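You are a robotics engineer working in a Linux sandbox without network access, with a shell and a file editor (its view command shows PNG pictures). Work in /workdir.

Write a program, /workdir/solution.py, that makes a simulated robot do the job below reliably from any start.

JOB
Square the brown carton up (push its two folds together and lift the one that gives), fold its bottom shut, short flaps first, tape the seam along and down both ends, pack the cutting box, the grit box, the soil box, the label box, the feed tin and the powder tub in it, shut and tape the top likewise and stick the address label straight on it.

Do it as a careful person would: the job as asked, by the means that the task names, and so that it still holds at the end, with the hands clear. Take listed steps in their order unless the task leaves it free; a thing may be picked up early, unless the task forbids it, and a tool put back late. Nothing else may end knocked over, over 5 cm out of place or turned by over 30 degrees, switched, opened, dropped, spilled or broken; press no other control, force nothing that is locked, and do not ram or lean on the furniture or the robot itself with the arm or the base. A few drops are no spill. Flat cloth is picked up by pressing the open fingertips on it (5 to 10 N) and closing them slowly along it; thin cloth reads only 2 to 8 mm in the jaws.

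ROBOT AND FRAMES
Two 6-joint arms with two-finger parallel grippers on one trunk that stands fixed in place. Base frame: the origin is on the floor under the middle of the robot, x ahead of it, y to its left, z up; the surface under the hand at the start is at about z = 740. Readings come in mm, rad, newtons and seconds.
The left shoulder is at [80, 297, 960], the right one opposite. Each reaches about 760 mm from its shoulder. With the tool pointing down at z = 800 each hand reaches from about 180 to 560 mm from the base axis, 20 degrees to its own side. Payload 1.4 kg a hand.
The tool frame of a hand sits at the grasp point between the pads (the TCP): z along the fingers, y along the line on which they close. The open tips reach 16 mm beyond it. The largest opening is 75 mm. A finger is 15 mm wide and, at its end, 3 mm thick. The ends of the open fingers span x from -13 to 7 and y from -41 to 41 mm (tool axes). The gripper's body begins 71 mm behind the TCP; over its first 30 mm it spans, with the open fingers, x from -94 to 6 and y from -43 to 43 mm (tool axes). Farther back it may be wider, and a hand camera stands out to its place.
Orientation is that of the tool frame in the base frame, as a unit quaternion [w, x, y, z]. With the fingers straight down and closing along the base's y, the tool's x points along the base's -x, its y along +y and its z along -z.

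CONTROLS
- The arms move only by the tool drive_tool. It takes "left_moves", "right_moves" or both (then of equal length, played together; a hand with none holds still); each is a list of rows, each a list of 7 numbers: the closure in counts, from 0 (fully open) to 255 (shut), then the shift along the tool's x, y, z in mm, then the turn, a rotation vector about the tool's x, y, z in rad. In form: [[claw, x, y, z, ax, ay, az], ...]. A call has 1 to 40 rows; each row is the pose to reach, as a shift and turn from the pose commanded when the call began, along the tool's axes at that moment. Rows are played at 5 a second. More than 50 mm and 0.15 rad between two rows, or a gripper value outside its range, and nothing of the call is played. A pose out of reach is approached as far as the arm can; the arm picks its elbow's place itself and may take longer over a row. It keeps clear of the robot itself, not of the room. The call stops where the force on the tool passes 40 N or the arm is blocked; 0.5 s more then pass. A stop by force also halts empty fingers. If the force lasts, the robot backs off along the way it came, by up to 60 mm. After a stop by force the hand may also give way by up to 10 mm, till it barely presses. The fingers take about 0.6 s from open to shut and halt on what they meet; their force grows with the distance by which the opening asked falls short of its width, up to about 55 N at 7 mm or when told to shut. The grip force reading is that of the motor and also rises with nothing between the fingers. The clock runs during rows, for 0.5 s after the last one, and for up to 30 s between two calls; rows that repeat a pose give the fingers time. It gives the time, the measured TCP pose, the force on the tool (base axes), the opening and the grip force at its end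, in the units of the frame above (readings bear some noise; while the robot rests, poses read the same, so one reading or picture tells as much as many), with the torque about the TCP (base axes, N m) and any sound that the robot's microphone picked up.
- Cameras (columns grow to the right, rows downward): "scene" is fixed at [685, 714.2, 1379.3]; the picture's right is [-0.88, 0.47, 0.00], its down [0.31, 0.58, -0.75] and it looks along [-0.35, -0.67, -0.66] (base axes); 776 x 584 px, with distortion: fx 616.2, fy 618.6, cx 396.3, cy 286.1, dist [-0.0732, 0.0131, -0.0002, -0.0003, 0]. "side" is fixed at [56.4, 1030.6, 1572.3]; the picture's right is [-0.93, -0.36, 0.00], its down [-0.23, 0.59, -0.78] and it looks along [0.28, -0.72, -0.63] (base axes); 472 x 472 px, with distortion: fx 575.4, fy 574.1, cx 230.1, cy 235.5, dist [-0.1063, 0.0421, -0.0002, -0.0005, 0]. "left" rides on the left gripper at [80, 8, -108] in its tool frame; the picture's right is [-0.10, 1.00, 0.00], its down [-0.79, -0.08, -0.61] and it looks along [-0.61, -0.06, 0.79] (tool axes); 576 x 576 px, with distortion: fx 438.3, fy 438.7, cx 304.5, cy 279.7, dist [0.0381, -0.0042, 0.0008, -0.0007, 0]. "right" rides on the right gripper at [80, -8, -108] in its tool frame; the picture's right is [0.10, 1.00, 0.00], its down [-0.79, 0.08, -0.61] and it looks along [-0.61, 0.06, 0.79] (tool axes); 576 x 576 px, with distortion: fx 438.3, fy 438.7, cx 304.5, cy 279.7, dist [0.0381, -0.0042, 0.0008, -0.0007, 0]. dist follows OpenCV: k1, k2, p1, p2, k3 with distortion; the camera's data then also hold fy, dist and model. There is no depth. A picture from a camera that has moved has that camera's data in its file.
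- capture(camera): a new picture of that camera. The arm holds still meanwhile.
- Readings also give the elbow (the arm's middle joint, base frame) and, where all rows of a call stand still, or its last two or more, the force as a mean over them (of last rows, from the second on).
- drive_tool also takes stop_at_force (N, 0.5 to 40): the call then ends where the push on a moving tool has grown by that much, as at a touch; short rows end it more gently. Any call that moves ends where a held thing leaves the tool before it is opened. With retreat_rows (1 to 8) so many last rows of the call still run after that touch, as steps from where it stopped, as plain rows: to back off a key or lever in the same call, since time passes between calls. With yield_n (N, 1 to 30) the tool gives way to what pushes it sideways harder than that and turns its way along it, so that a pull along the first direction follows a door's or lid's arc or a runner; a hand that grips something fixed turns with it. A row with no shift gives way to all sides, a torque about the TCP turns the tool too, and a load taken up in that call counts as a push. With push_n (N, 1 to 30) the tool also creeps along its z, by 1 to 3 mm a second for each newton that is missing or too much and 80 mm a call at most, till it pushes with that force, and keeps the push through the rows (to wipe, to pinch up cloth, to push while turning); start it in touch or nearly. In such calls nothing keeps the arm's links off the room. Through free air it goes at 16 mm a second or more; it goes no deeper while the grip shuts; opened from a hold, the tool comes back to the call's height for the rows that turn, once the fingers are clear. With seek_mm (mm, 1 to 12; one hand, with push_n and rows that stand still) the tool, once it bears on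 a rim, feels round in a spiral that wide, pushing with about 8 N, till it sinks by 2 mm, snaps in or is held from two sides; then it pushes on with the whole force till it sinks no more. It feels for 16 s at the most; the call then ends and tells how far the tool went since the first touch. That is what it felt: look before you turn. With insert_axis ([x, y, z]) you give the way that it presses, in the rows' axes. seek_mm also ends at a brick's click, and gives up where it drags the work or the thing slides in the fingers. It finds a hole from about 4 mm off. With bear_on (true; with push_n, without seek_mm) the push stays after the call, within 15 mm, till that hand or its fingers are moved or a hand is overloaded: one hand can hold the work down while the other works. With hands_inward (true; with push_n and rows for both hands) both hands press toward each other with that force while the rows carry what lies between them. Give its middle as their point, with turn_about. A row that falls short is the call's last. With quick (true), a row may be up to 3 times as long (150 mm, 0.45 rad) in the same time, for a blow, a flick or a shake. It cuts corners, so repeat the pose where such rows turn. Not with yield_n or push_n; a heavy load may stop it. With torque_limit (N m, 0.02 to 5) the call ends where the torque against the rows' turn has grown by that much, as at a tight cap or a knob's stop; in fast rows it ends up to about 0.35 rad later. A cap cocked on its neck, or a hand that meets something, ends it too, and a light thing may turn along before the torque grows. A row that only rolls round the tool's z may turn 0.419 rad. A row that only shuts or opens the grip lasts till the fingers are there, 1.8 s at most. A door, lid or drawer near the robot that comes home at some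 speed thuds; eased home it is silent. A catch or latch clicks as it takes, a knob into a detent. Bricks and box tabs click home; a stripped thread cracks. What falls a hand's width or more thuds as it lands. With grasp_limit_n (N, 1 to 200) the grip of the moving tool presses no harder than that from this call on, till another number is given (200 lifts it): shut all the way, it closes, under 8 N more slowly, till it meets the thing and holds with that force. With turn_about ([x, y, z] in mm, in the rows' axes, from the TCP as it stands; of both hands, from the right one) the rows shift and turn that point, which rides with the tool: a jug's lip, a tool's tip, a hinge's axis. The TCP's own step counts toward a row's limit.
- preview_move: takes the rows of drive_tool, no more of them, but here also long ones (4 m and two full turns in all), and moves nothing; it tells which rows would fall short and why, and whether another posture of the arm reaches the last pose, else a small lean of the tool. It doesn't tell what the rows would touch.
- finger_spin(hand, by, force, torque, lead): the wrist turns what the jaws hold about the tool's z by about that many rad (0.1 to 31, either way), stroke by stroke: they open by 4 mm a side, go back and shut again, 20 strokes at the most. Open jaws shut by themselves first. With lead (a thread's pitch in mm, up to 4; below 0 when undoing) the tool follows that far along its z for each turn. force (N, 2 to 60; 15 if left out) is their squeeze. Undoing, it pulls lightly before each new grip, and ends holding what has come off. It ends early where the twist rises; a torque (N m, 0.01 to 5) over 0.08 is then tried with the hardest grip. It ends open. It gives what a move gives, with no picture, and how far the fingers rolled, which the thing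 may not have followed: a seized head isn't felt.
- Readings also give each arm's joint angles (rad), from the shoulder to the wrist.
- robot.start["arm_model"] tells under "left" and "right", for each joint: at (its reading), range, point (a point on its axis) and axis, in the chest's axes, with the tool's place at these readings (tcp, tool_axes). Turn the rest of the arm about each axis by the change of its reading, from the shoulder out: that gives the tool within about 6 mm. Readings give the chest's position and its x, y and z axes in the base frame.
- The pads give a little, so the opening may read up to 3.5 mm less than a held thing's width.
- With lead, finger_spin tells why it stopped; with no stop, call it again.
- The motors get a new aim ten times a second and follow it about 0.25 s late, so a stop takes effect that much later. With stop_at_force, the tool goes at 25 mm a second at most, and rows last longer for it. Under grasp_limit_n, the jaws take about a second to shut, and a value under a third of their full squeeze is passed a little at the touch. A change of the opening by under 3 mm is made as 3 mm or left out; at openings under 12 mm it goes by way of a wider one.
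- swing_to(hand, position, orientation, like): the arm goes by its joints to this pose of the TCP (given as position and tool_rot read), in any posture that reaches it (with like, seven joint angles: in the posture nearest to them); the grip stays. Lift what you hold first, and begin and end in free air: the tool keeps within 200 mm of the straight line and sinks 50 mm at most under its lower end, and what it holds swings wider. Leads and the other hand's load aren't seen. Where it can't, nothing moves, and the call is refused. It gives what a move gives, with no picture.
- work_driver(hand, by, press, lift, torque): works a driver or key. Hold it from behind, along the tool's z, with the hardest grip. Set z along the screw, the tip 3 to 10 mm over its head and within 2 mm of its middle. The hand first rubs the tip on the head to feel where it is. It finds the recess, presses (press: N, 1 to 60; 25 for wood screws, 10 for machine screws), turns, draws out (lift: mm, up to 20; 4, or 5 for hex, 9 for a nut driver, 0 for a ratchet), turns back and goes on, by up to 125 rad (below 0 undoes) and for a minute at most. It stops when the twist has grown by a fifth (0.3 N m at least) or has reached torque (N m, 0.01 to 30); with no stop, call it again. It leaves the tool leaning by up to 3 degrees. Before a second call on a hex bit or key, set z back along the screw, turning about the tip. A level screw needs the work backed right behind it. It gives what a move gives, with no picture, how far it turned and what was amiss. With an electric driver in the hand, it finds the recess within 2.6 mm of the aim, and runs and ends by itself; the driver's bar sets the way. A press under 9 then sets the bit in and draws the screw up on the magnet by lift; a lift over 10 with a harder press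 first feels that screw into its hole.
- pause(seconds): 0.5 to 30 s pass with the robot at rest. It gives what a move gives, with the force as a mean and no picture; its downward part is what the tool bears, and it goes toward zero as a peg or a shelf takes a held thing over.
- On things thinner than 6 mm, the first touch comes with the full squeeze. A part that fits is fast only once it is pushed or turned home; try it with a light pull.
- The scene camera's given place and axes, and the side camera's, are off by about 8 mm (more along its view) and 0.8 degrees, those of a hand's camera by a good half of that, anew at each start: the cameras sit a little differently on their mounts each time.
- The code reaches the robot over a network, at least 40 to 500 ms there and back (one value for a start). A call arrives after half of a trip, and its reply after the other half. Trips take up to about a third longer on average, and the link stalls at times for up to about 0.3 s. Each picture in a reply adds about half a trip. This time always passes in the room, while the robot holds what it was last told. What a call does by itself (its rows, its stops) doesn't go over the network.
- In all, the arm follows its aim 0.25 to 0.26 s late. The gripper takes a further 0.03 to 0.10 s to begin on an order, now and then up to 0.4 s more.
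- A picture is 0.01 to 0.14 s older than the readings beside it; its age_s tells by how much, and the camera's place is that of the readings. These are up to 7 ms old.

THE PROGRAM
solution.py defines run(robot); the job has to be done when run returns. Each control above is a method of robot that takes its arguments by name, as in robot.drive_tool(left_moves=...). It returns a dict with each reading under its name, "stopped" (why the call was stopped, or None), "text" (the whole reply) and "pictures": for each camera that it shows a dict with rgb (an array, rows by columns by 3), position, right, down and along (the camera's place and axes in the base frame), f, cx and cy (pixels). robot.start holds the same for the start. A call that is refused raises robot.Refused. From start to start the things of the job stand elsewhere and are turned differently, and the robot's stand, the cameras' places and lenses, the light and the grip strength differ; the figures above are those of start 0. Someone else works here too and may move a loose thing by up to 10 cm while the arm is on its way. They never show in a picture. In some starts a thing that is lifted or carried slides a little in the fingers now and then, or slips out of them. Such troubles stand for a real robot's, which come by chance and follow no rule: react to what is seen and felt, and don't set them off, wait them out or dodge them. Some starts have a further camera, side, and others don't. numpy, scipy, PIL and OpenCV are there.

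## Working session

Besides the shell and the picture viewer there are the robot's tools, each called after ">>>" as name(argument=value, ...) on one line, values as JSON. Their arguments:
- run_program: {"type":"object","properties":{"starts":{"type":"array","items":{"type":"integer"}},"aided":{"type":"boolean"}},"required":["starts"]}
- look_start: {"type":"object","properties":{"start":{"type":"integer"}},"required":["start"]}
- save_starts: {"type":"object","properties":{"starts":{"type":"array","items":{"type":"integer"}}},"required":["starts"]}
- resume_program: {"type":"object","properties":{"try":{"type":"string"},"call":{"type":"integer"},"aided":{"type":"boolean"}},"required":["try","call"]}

Start 0 reads:
clock: 0.0
left_position: [305.0, 250.7, 958.4]
left_tool_rot: [0.003, 0.001, 1.0, -0.002]
left_ft_force: [0.8, -0.7, 0.0]
left_ft_torque: [0.01, 0.01, 0.0]
left_width: 75.1
left_grasp_force: 0.0
left_joint angles: [0.168, 0.079, 0.0, 1.827, 1.229, 1.567, 0.166]
left_elbow: [100.0, 292.8, 1222.8]
right_position: [268.9, -36.1, 958.0]
right_tool_rot: [-0.003, -0.003, 1.0, -0.009]
right_ft_force: [-0.1, 0.8, 0.6]
right_ft_torque: [0.03, 0.02, 0.01]
right_width: 75.1
right_grasp_force: 0.1
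right_joint angles: [0.81, 0.379, 0.0, 1.461, 1.319, 1.578, 0.803]
right_elbow: [140.9, -215.0, 1205.3]
chest position: [0.0, 0.2, 959.9]
chest axes: [[1.0, 0.0, 0.0], [0.0, 1.0, 0.0], [0.0, 0.0, 1.0]]
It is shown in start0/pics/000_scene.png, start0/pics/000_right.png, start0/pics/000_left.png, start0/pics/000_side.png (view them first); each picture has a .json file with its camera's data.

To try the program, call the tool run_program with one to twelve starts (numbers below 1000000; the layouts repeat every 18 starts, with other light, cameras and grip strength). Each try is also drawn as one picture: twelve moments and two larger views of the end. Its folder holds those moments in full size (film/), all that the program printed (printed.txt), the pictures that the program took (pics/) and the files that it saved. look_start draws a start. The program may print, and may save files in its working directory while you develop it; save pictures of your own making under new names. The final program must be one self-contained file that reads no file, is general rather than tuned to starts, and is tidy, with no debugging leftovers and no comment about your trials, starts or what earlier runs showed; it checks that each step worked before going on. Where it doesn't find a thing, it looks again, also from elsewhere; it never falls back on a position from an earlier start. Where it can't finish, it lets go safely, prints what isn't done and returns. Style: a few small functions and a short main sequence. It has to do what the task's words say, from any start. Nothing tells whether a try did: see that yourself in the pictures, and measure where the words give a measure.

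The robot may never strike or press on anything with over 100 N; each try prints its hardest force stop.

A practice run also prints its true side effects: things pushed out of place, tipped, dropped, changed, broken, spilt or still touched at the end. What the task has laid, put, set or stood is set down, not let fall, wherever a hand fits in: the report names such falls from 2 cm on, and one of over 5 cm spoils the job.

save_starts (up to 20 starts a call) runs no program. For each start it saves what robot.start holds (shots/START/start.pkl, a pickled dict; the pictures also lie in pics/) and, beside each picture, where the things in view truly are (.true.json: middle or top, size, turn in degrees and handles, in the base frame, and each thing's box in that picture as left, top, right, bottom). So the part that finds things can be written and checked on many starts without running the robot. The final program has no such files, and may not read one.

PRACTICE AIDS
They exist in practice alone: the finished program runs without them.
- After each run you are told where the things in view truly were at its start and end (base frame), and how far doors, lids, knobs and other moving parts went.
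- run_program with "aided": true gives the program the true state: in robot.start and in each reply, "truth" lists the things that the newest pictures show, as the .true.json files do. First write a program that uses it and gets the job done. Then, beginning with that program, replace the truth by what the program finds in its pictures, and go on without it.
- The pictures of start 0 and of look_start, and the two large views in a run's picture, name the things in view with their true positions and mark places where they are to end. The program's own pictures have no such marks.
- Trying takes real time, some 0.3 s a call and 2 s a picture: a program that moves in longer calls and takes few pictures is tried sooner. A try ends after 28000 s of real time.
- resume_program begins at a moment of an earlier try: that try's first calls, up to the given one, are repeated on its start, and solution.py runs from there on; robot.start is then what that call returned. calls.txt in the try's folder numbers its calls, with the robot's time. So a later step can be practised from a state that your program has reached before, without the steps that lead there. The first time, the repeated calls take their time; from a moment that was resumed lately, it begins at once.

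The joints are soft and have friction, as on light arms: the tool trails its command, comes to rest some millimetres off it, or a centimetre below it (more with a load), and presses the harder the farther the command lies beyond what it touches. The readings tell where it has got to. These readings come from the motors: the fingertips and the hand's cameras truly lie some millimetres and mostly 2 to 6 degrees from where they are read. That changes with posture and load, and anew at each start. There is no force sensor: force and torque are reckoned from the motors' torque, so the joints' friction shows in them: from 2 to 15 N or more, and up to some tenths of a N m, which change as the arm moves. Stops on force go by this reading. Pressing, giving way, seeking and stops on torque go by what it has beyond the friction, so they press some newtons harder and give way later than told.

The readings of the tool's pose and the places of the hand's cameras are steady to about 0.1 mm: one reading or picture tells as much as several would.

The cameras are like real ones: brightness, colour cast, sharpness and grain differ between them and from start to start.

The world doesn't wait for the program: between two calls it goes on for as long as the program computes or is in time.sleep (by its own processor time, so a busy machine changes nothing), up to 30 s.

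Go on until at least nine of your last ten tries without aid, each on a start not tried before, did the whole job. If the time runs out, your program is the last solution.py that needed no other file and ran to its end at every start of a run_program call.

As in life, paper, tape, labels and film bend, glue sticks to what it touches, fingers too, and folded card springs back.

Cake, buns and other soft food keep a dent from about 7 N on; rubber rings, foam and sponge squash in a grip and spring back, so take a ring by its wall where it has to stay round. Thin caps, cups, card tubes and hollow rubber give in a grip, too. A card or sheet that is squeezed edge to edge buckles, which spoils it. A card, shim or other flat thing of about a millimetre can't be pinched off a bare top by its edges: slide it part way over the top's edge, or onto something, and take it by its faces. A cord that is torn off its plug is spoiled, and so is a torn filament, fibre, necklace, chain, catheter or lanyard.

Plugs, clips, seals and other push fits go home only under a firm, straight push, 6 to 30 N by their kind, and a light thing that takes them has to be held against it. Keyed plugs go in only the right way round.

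```bash
cd /workdir; ls -laR . | head -50; nproc; free -g; python3 -c "import cv2, scipy, numpy; print(cv2.__version__, scipy.__version__, numpy.__version__)"
```

```text
.:
total 16
drwxr-xr-x  4 agent agent 4096 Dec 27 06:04 .
drwxr-xr-x 22 root  root  4096 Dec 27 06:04 ..
drwxr-xr-x  2 agent agent 4096 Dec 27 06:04 pics
drwxr-xr-x  3 agent agent 4096 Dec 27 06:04 start0

./pics:
total 8
drwxr-xr-x 2 agent agent 4096 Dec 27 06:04 .
drwxr-xr-x 4 agent agent 4096 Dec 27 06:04 ..

./start0:
total 12
drwxr-xr-x 3 agent agent 4096 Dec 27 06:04 .
drwxr-xr-x 4 agent agent 4096 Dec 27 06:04 ..
drwxr-xr-x 2 agent agent 4096 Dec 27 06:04 pics

./start0/pics:
total 1892
drwxr-xr-x 2 agent agent   4096 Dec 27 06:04 .
drwxr-xr-x 3 agent agent   4096 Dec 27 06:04 ..
-rw-r--r-- 1 agent agent    275 Jan  1  1970 000_left.json
-rw-r--r-- 1 agent agent 500314 Jan  1  1970 000_left.png
-rw-r--r-- 1 agent agent    276 Jan  1  1970 000_right.json
-rw-r--r-- 1 agent agent 456770 Jan  1  1970 000_right.png
-rw-r--r-- 1 agent agent    276 Jan  1  1970 000_scene.json
-rw-r--r-- 1 agent agent 621767 Jan  1  1970 000_scene.png
-rw-r--r-- 1 agent agent    276 Jan  1  1970 000_side.json
-rw-r--r-- 1 agent agent 325678 Jan  1  1970 000_side.png
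2
               total        used        free      shared  buff/cache   available
Mem:               3           0           3           0           0           3
Swap:              0           0           0
4.12.0 1.16.1 2.3.5
```

View /workdir/start0/pics/000_scene.png

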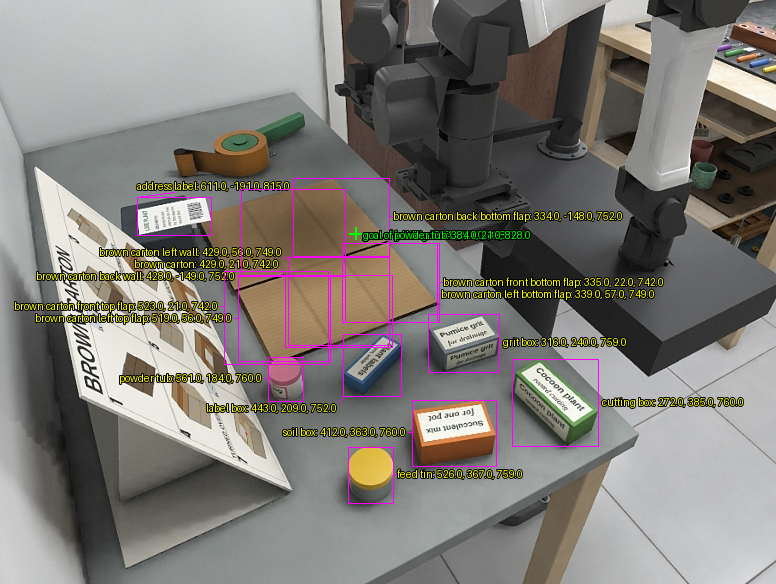

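View /workdir/start0/pics/000_side.png

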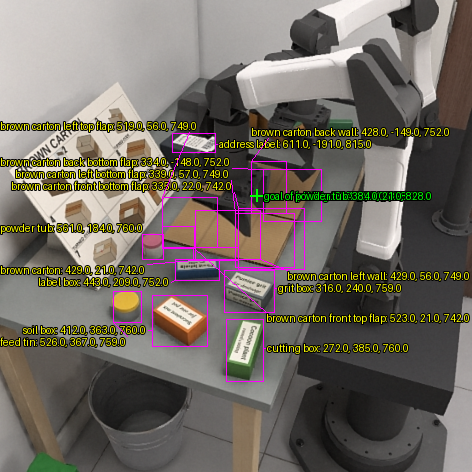

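View /workdir/start0/pics/000_left.png

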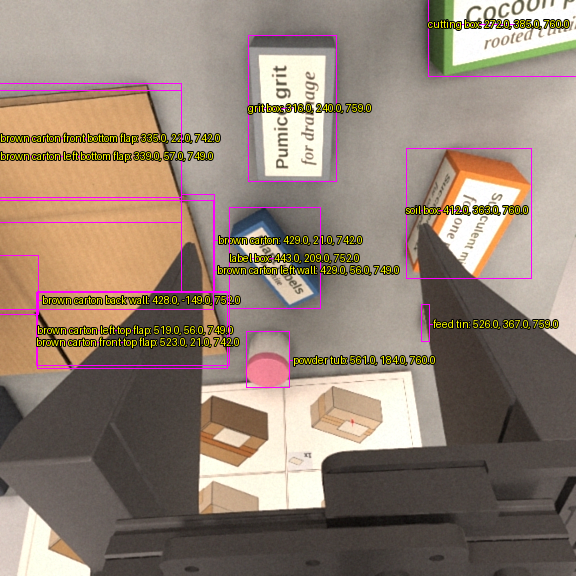

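View /workdir/start0/pics/000_right.png

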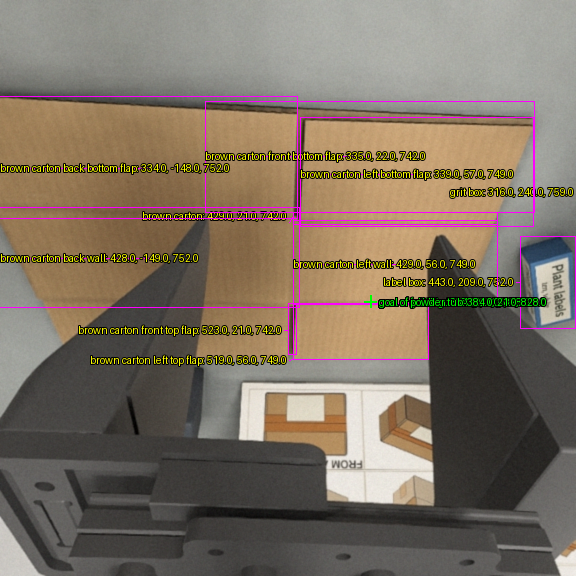

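>>> save_starts(starts=[0,1,2,3,4,5,6,7,8,9,10,11,12,13,14,15,16,17])

```text
shots/0: start.pkl, pics/000_scene.true.json, pics/000_right.true.json, pics/000_left.true.json, pics/000_side.true.json
shots/1: start.pkl, pics/000_scene.true.json, pics/000_right.true.json, pics/000_left.true.json, pics/000_side.true.json
shots/2: start.pkl, pics/000_scene.true.json, pics/000_right.true.json, pics/000_left.true.json, pics/000_side.true.json
shots/3: start.pkl, pics/000_scene.true.json, pics/000_right.true.json, pics/000_left.true.json, pics/000_side.true.json
shots/4: start.pkl, pics/000_scene.true.json, pics/000_right.true.json, pics/000_left.true.json, pics/000_side.true.json
shots/5: start.pkl, pics/000_scene.true.json, pics/000_right.true.json, pics/000_left.true.json, pics/000_side.true.json
shots/6: start.pkl, pics/000_scene.true.json, pics/000_right.true.json, pics/000_left.true.json, pics/000_side.true.json
shots/7: start.pkl, pics/000_scene.true.json, pics/000_right.true.json, pics/000_left.true.json, pics/000_side.true.json
shots/8: start.pkl, pics/000_scene.true.json, pics/000_right.true.json, pics/000_left.true.json, pics/000_side.true.json
shots/9: start.pkl, pics/000_scene.true.json, pics/000_right.true.json, pics/000_left.true.json, pics/000_side.true.json
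shots/10: start.pkl, pics/000_scene.true.json, pics/000_right.true.json, pics/000_left.true.json, pics/000_side.true.json
shots/11: start.pkl, pics/000_scene.true.json, pics/000_right.true.json, pics/000_left.true.json, pics/000_side.true.json
shots/12: start.pkl, pics/000_scene.true.json, pics/000_right.true.json, pics/000_left.true.json, pics/000_side.true.json
shots/13: start.pkl, pics/000_scene.true.json, pics/000_right.true.json, pics/000_left.true.json, pics/000_side.true.json
shots/14: start.pkl, pics/000_scene.true.json, pics/000_right.true.json, pics/000_left.true.json, pics/000_side.true.json
shots/15: start.pkl, pics/000_scene.true.json, pics/000_right.true.json, pics/000_left.true.json, pics/000_side.true.json
shots/16: start.pkl, pics/000_scene.true.json, pics/000_right.true.json, pics/000_left.true.json, pics/000_side.true.json
shots/17: start.pkl, pics/000_scene.true.json, pics/000_right.true.json, pics/000_left.true.json, pics/000_side.true.json
```

```bash
cd /workdir; cat start0/pics/*.json; ls -R shots | head -40
```

```text
{"position": [225.5, 259.1, 1065.3], "right": [0.0981, 0.9952, -0.003], "down": [0.7829, -0.0754, 0.6176], "along": [0.6143, -0.063, -0.7865], "f": 438.3, "cx": 304.5, "cy": 279.7, "fy": 438.7, "dist": [0.0381, -0.0042, 0.0008, -0.0007, 0], "model": "radial", "age_s": 0.024}{"position": [190.0, -43.0, 1066.1], "right": [-0.1059, 0.9942, -0.0158], "down": [0.7901, 0.0938, 0.6057], "along": [0.6037, 0.0516, -0.7955], "f": 438.3, "cx": 304.5, "cy": 279.7, "fy": 438.7, "dist": [0.0381, -0.0042, 0.0008, -0.0007, 0], "model": "radial", "age_s": 0.045}{"position": [685.0, 714.2, 1379.3], "right": [-0.8824, 0.4705, 0.0], "down": [0.3088, 0.5792, -0.7544], "along": [-0.3549, -0.6657, -0.6564], "f": 616.2, "cx": 396.3, "cy": 286.1, "fy": 618.6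, "dist": [-0.0732, 0.0131, -0.0002, -0.0003, 0], "model": "radial", "age_s": 0.024}{"position": [56.4, 1030.6, 1572.3], "right": [-0.9323, -0.3616, 0.0], "down": [-0.228, 0.5878, -0.7762], "along": [0.2807, -0.7237, -0.6305], "f": 575.4, "cx": 230.1, "cy": 235.5, "fy": 574.1, "dist": [-0.1063, 0.0421, -0.0002, -0.0005, 0], "model": "radial", "age_s": 0.024}shots:
0
1
10
11
12
13
14
15
16
17
2
3
4
5
6
7
8
9

shots/0:
pics
start.pkl

shots/0/pics:
000_left.json
000_left.png
000_left.true.json
000_right.json
000_right.png
000_right.true.json
000_scene.json
000_scene.png
000_scene.true.json
000_side.json
000_side.png
000_side.true.json

shots/1:
pics
```

```bash
cd /workdir; cat shots/0/pics/000_scene.true.json; echo; python3 -c "
import pickle
d=pickle.load(open('shots/0/start.pkl','rb'))
for k,v in d.items():
    if k=='pictures':
        for c,p in v.items(): print(c,{a:(b if a!='rgb' else b.shape) for a,b in p.items()})
    else: print(k,v)
"
```

```text
{"time_s": 0.0, "things": [{"name": "brown carton", "centre": [429.0, 21.0, 742.0], "size": [240.0, 101.0, 4.0], "yaw": -90.0, "tilt": 0, "foot_top_z": [740.0, 743.0], "box": [285, 275, 392, 347]}, {"name": "cutting box", "centre": [272.0, 385.0, 760.0], "size": [105.0, 44.0, 40.0], "yaw": 95.0, "tilt": 0, "foot_top_z": [740.0, 780.0], "box": [512, 359, 598, 446]}, {"name": "brown carton inside", "top": [384.0, 21.0, 828.0], "size": [228.0, 158.0], "yaw": -90.0}, {"name": "grit box", "centre": [316.0, 240.0, 759.0], "size": [85.0, 52.0, 38.0], "yaw": 174.0, "tilt": 0, "foot_top_z": [740.0, 778.0], "box": [428, 314, 499, 372]}, {"name": "soil box", "centre": [412.0, 363.0, 760.0], "size": [90.0, 54.0, 40.0], "yaw": -18.0, "tilt": 0, "foot_top_z": [740.0, 780.0], "box": [412, 400, 496, 466]}, {"name": "label box", "centre":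 [443.0, 209.0, 752.0], "size": [90.0, 34.0, 24.0], "yaw": 26.0, "tilt": 0, "foot_top_z": [740.0, 764.0], "box": [343, 334, 401, 396]}, {"name": "feed tin", "centre": [526.0, 367.0, 759.0], "size": [51.0, 51.0, 38.0], "yaw": 14.0, "tilt": 0, "foot_top_z": [740.0, 778.0], "box": [348, 447, 393, 503]}, {"name": "powder tub", "centre": [561.0, 184.0, 760.0], "size": [43.0, 43.0, 40.0], "yaw": 93.0, "tilt": 0, "foot_top_z": [740.0, 780.0], "box": [268, 357, 303, 401]}, {"name": "address label", "centre": [611.0, -191.0, 815.0], "size": [76.0, 114.0, 0.0], "yaw": -98.0, "tilt": 0, "foot_top_z": [814.0, 816.0], "box": [137, 197, 211, 235]}, {"name": "brown carton front bottom flap", "centre": [335.0, 22.0, 742.0], "handles": [[301.0, 61.0, 742.0]], "moves": "turns", "axis": [0.01, 1.0, 0.0], "pivot": [378.0, 21.0, 742.0], "now": 0.0, "shut_open": [90.0, 0.0], "box": [345, 243, 439, 322]}, {"name": "brown carton left bottom flap", "centre": [339.0, 57.0, 749.0], "handles": [[304.0, 30.0, 750.0]], "moves": "turns", "axis": [-0.01, -1.0, 0.03], "pivot": [383.0, 57.0, 749.0], "now": 0.0, "shut_open": [90.0, 0.0], "box": [342, 243, 437, 322]}, {"name": "brown carton back bottom flap", "centre": [334.0, -148.0, 752.0], "handles": [[299.0, -187.0, 752.0]], "moves": "turns", "axis": [-0.01, -1.0, 0.0], "pivot": [378.0, -148.0, 752.0], "now": 0.0, "shut_open": [90.0, 0.0], "box": [293, 178, 389, 256]}, {"name": "brown carton left wall", "centre": [429.0, 56.0, 749.0], "moves": "turns", "axis": [-1.0, 0.01, 0.0], "pivot": [429.0, -29.0, 750.0], "now": 2.0, "shut_open": [90.0, 0.0], "box": [288, 257, 389, 345]}, {"name": "brown carton back wall", "centre": [428.0, -149.0, 752.0], "moves": "turns", "axis": [-1.0, 0.01, 0.0], "pivot": [428.0, -269.0, 750.0], "now": 178.0, "shut_open": [90.0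, 0.0], "box": [241, 189, 345, 276]}, {"name": "brown carton left top flap", "centre": [519.0, 56.0, 749.0], "handles": [[554.0, 56.0, 749.0]], "moves": "turns", "axis": [0.01, 1.0, -0.03], "pivot": [476.0, 56.0, 749.0], "now": 0.0, "shut_open": [90.0, 0.0], "box": [238, 275, 330, 361]}, {"name": "brown carton front top flap", "centre": [523.0, 21.0, 742.0], "handles": [[558.0, 21.0, 742.0]], "moves": "turns", "axis": [-0.01, -1.0, 0.0], "pivot": [480.0, 21.0, 742.0], "now": 0.0, "shut_open": [90.0, 0.0], "box": [224, 271, 328, 364]}]}
stopped None
text clock: 0.0
left_position: [305.0, 250.7, 958.4]
left_tool_rot: [0.003, 0.001, 1.0, -0.002]
left_ft_force: [0.8, -0.7, 0.0]
left_ft_torque: [0.01, 0.01, 0.0]
left_width: 75.1
left_grasp_force: 0.0
left_joint angles: [0.168, 0.079, 0.0, 1.827, 1.229, 1.567, 0.166]
left_elbow: [100.0, 292.8, 1222.8]
right_position: [268.9, -36.1, 958.0]
right_tool_rot: [-0.003, -0.003, 1.0, -0.009]
right_ft_force: [-0.1, 0.8, 0.6]
right_ft_torque: [0.03, 0.02, 0.01]
right_width: 75.1
right_grasp_force: 0.1
right_joint angles: [0.81, 0.379, 0.0, 1.461, 1.319, 1.578, 0.803]
right_elbow: [140.9, -215.0, 1205.3]
chest position: [0.0, 0.2, 959.9]
chest axes: [[1.0, 0.0, 0.0], [0.0, 1.0, 0.0], [0.0, 0.0, 1.0]]
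clock 0.0
left_position [305.0, 250.7, 958.4]
left_tool_rot [0.003, 0.001, 1.0, -0.002]
left_ft_force [0.8, -0.7, 0.0]
left_ft_torque [0.01, 0.01, 0.0]
left_width 75.1
left_grasp_force 0.0
left_joint angles [0.168, 0.079, 0.0, 1.827, 1.229, 1.567, 0.166]
left_elbow [100.0, 292.8, 1222.8]
right_position [268.9, -36.1, 958.0]
right_tool_rot [-0.003, -0.003, 1.0, -0.009]
right_ft_force [-0.1, 0.8, 0.6]
right_ft_torque [0.03, 0.02, 0.01]
right_width 75.1
right_grasp_force 0.1
right_joint angles [0.81, 0.379, 0.0, 1.461, 1.319, 1.578, 0.803]
right_elbow [140.9, -215.0, 1205.3]
chest position [0.0, 0.2, 959.9]
chest axes [[1.0, 0.0, 0.0], [0.0, 1.0, 0.0], [0.0, 0.0, 1.0]]
scene {'position': array([ 685. ,  714.2, 1379.3]), 'right': array([-0.8824,  0.4705,  0.    ]), 'down': array([ 0.3088,  0.5792, -0.7544]), 'along': array([-0.3549, -0.6657, -0.6564]), 'f': 616.2, 'cx': 396.3, 'cy': 286.1, 'fy': 618.6, 'dist': array([-0.0732,  0.0131, -0.0002, -0.0003,  0.    ]), 'model': 'radial', 'age_s': 0.024, 'rgb': (584, 776, 3)}
right {'position': array([ 190. ,  -43. , 1066.1]), 'right': array([-0.1059,  0.9942, -0.0158]), 'down': array([0.7901, 0.0938, 0.6057]), 'along': array([ 0.6037,  0.0516, -0.7955]), 'f': 438.3, 'cx': 304.5, 'cy': 279.7, 'fy': 438.7, 'dist': array([ 0.0381, -0.0042,  0.0008, -0.0007,  0.    ]), 'model': 'radial', 'age_s': 0.045, 'rgb': (576, 576, 3)}
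left {'position': array([ 225.5,  259.1, 1065.3]), 'right': array([ 0.0981,  0.9952, -0.003 ]), 'down': array([ 0.7829, -0.0754,  0.6176]), 'along': array([ 0.6143, -0.063 , -0.7865]), 'f': 438.3, 'cx': 304.5, 'cy': 279.7, 'fy': 438.7, 'dist': array([ 0.0381, -0.0042,  0.0008, -0.0007,  0.    ]), 'model': 'radial', 'age_s': 0.024, 'rgb': (576, 576, 3)}
side {'position': array([  56.4, 1030.6, 1572.3]), 'right': array([-0.9323, -0.3616,  0.    ]), 'down': array([-0.228 ,  0.5878, -0.7762]), 'along': array([ 0.2807, -0.7237, -0.6305]), 'f': 575.4, 'cx': 230.1, 'cy': 235.5, 'fy': 574.1, 'dist': array([-0.1063,  0.0421, -0.0002, -0.0005,  0.    ]), 'model': 'radial', 'age_s': 0.024, 'rgb': (472, 472, 3)}
arm_model {'left': {'at': [0.16755, 0.07924, 0.0, 1.82753, 1.22906, 1.56765, 0.16511], 'range': [[-2.58309, 3.01942], [-1.53589, 2.05949], [0.0, 0.0], [0.03491, 3.05433], [-1.53589, 1.53589], [0.03491, 3.10669], [-2.05949, 2.05949]], 'point': [[60.0, 300.0, -40.9], [79.7, 296.6, 0.0], [79.7, 296.6, 0.0], [100.3, 293.2, 263.2], [347.9, 251.3, 239.1], [387.3, 244.7, 165.3], [348.5, 251.1, 129.8]], 'axis': [[0.0, 0.0, -1.0], [0.1667, 0.986, 0.0], [0.0, 0.0, 0.0], [0.1667, 0.986, 0.0], [0.1667, 0.986, 0.0], [0.986, -0.1667, 0.0059], [-0.0053, 0.004, 1.0]], 'slides': [False, False, False, False, False, False, False], 'tcp': [305.2, 250.7, -1.5], 'tool_axes': [[-1.0, 0.0023, -0.0053], [0.0024, 1.0, -0.004], [0.0053, -0.004, -1.0]]}, 'right': {'at': [0.81001, 0.37909, 0.0, 1.46067, 1.31947, 1.57725, 0.80338], 'range': [[-2.58309, 3.01942], [-1.53589, 2.05949], [0.0, 0.0], [0.03491, 3.05433], [-1.53589, 1.53589], [0.03491, 3.10669], [-2.05949, 2.05949]], 'point': [[60.0, -300.0, -40.9], [73.8, -285.5, 0.0], [73.8, -285.5, 0.0], [141.1, -214.7, 245.3], [315.0, -32.1, 238.0], [341.3,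 -4.5, 163.3], [313.8, -33.7, 128.7]], 'axis': [[0.0, 0.0, 1.0], [-0.7243, 0.6895, 0.0], [0.0, 0.0, 0.0], [-0.7243, 0.6895, 0.0], [-0.7243, 0.6895, 0.0], [-0.6894, -0.7242, 0.0176], [-0.0075, -0.0172, -0.9998]], 'slides': [False, False, False, False, False, False, False], 'tcp': [268.8, -36.2, -1.9], 'tool_axes': [[-1.0, -0.0067, 0.0076], [-0.0068, 0.9998, -0.0172], [-0.0075, -0.0172, -0.9998]]}}
```

```bash
cd /workdir; python3 -c "
import cv2,numpy as np
ims=[cv2.resize(cv2.imread(f'shots/{i}/pics/000_scene.png'),(640,480)) for i in range(18)]
for k in range(3):
    cv2.imwrite(f'pics/m{k}.png',np.vstack([np.hstack(ims[k*6:k*6+3]),np.hstack(ims[k*6+3:k*6+6])]))
"; python3 -c "
import cv2
for i in range(18): print(i, [None if cv2.imread(f'shots/{i}/pics/000_{c}.png') is None else cv2.imread(f'shots/{i}/pics/000_{c}.png').shape for c in ['scene','side','left','right']])"
```

```text
0 [(584, 776, 3), (472, 472, 3), (576, 576, 3), (576, 576, 3)]
1 [(584, 776, 3), (472, 472, 3), (576, 576, 3), (576, 576, 3)]
2 [(584, 776, 3), (472, 472, 3), (576, 576, 3), (576, 576, 3)]
3 [(584, 776, 3), (472, 472, 3), (576, 576, 3), (576, 576, 3)]
4 [(584, 776, 3), (472, 472, 3), (576, 576, 3), (576, 576, 3)]
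5 [(584, 776, 3), (472, 472, 3), (576, 576, 3), (576, 576, 3)]
6 [(584, 776, 3), (472, 472, 3), (576, 576, 3), (576, 576, 3)]
7 [(584, 776, 3), (472, 472, 3), (576, 576, 3), (576, 576, 3)]
8 [(584, 776, 3), (472, 472, 3), (576, 576, 3), (576, 576, 3)]
9 [(584, 776, 3), (472, 472, 3), (576, 576, 3), (576, 576, 3)]
10 [(584, 776, 3), (472, 472, 3), (576, 576, 3), (576, 576, 3)]
11 [(584, 776, 3), (472, 472, 3), (576, 576, 3), (576, 576, 3)]
12 [(584, 776, 3), (472, 472, 3), (576, 576, 3), (576, 576, 3)]
13 [(584, 776, 3), (472, 472, 3), (576, 576, 3), (576, 576, 3)]
14 [(584, 776, 3), (472, 472, 3), (576, 576, 3), (576, 576, 3)]
15 [(584, 776, 3), (472, 472, 3), (576, 576, 3), (576, 576, 3)]
16 [(584, 776, 3), (472, 472, 3), (576, 576, 3), (576, 576, 3)]
17 [(584, 776, 3), (472, 472, 3), (576, 576, 3), (576, 576, 3)]
```

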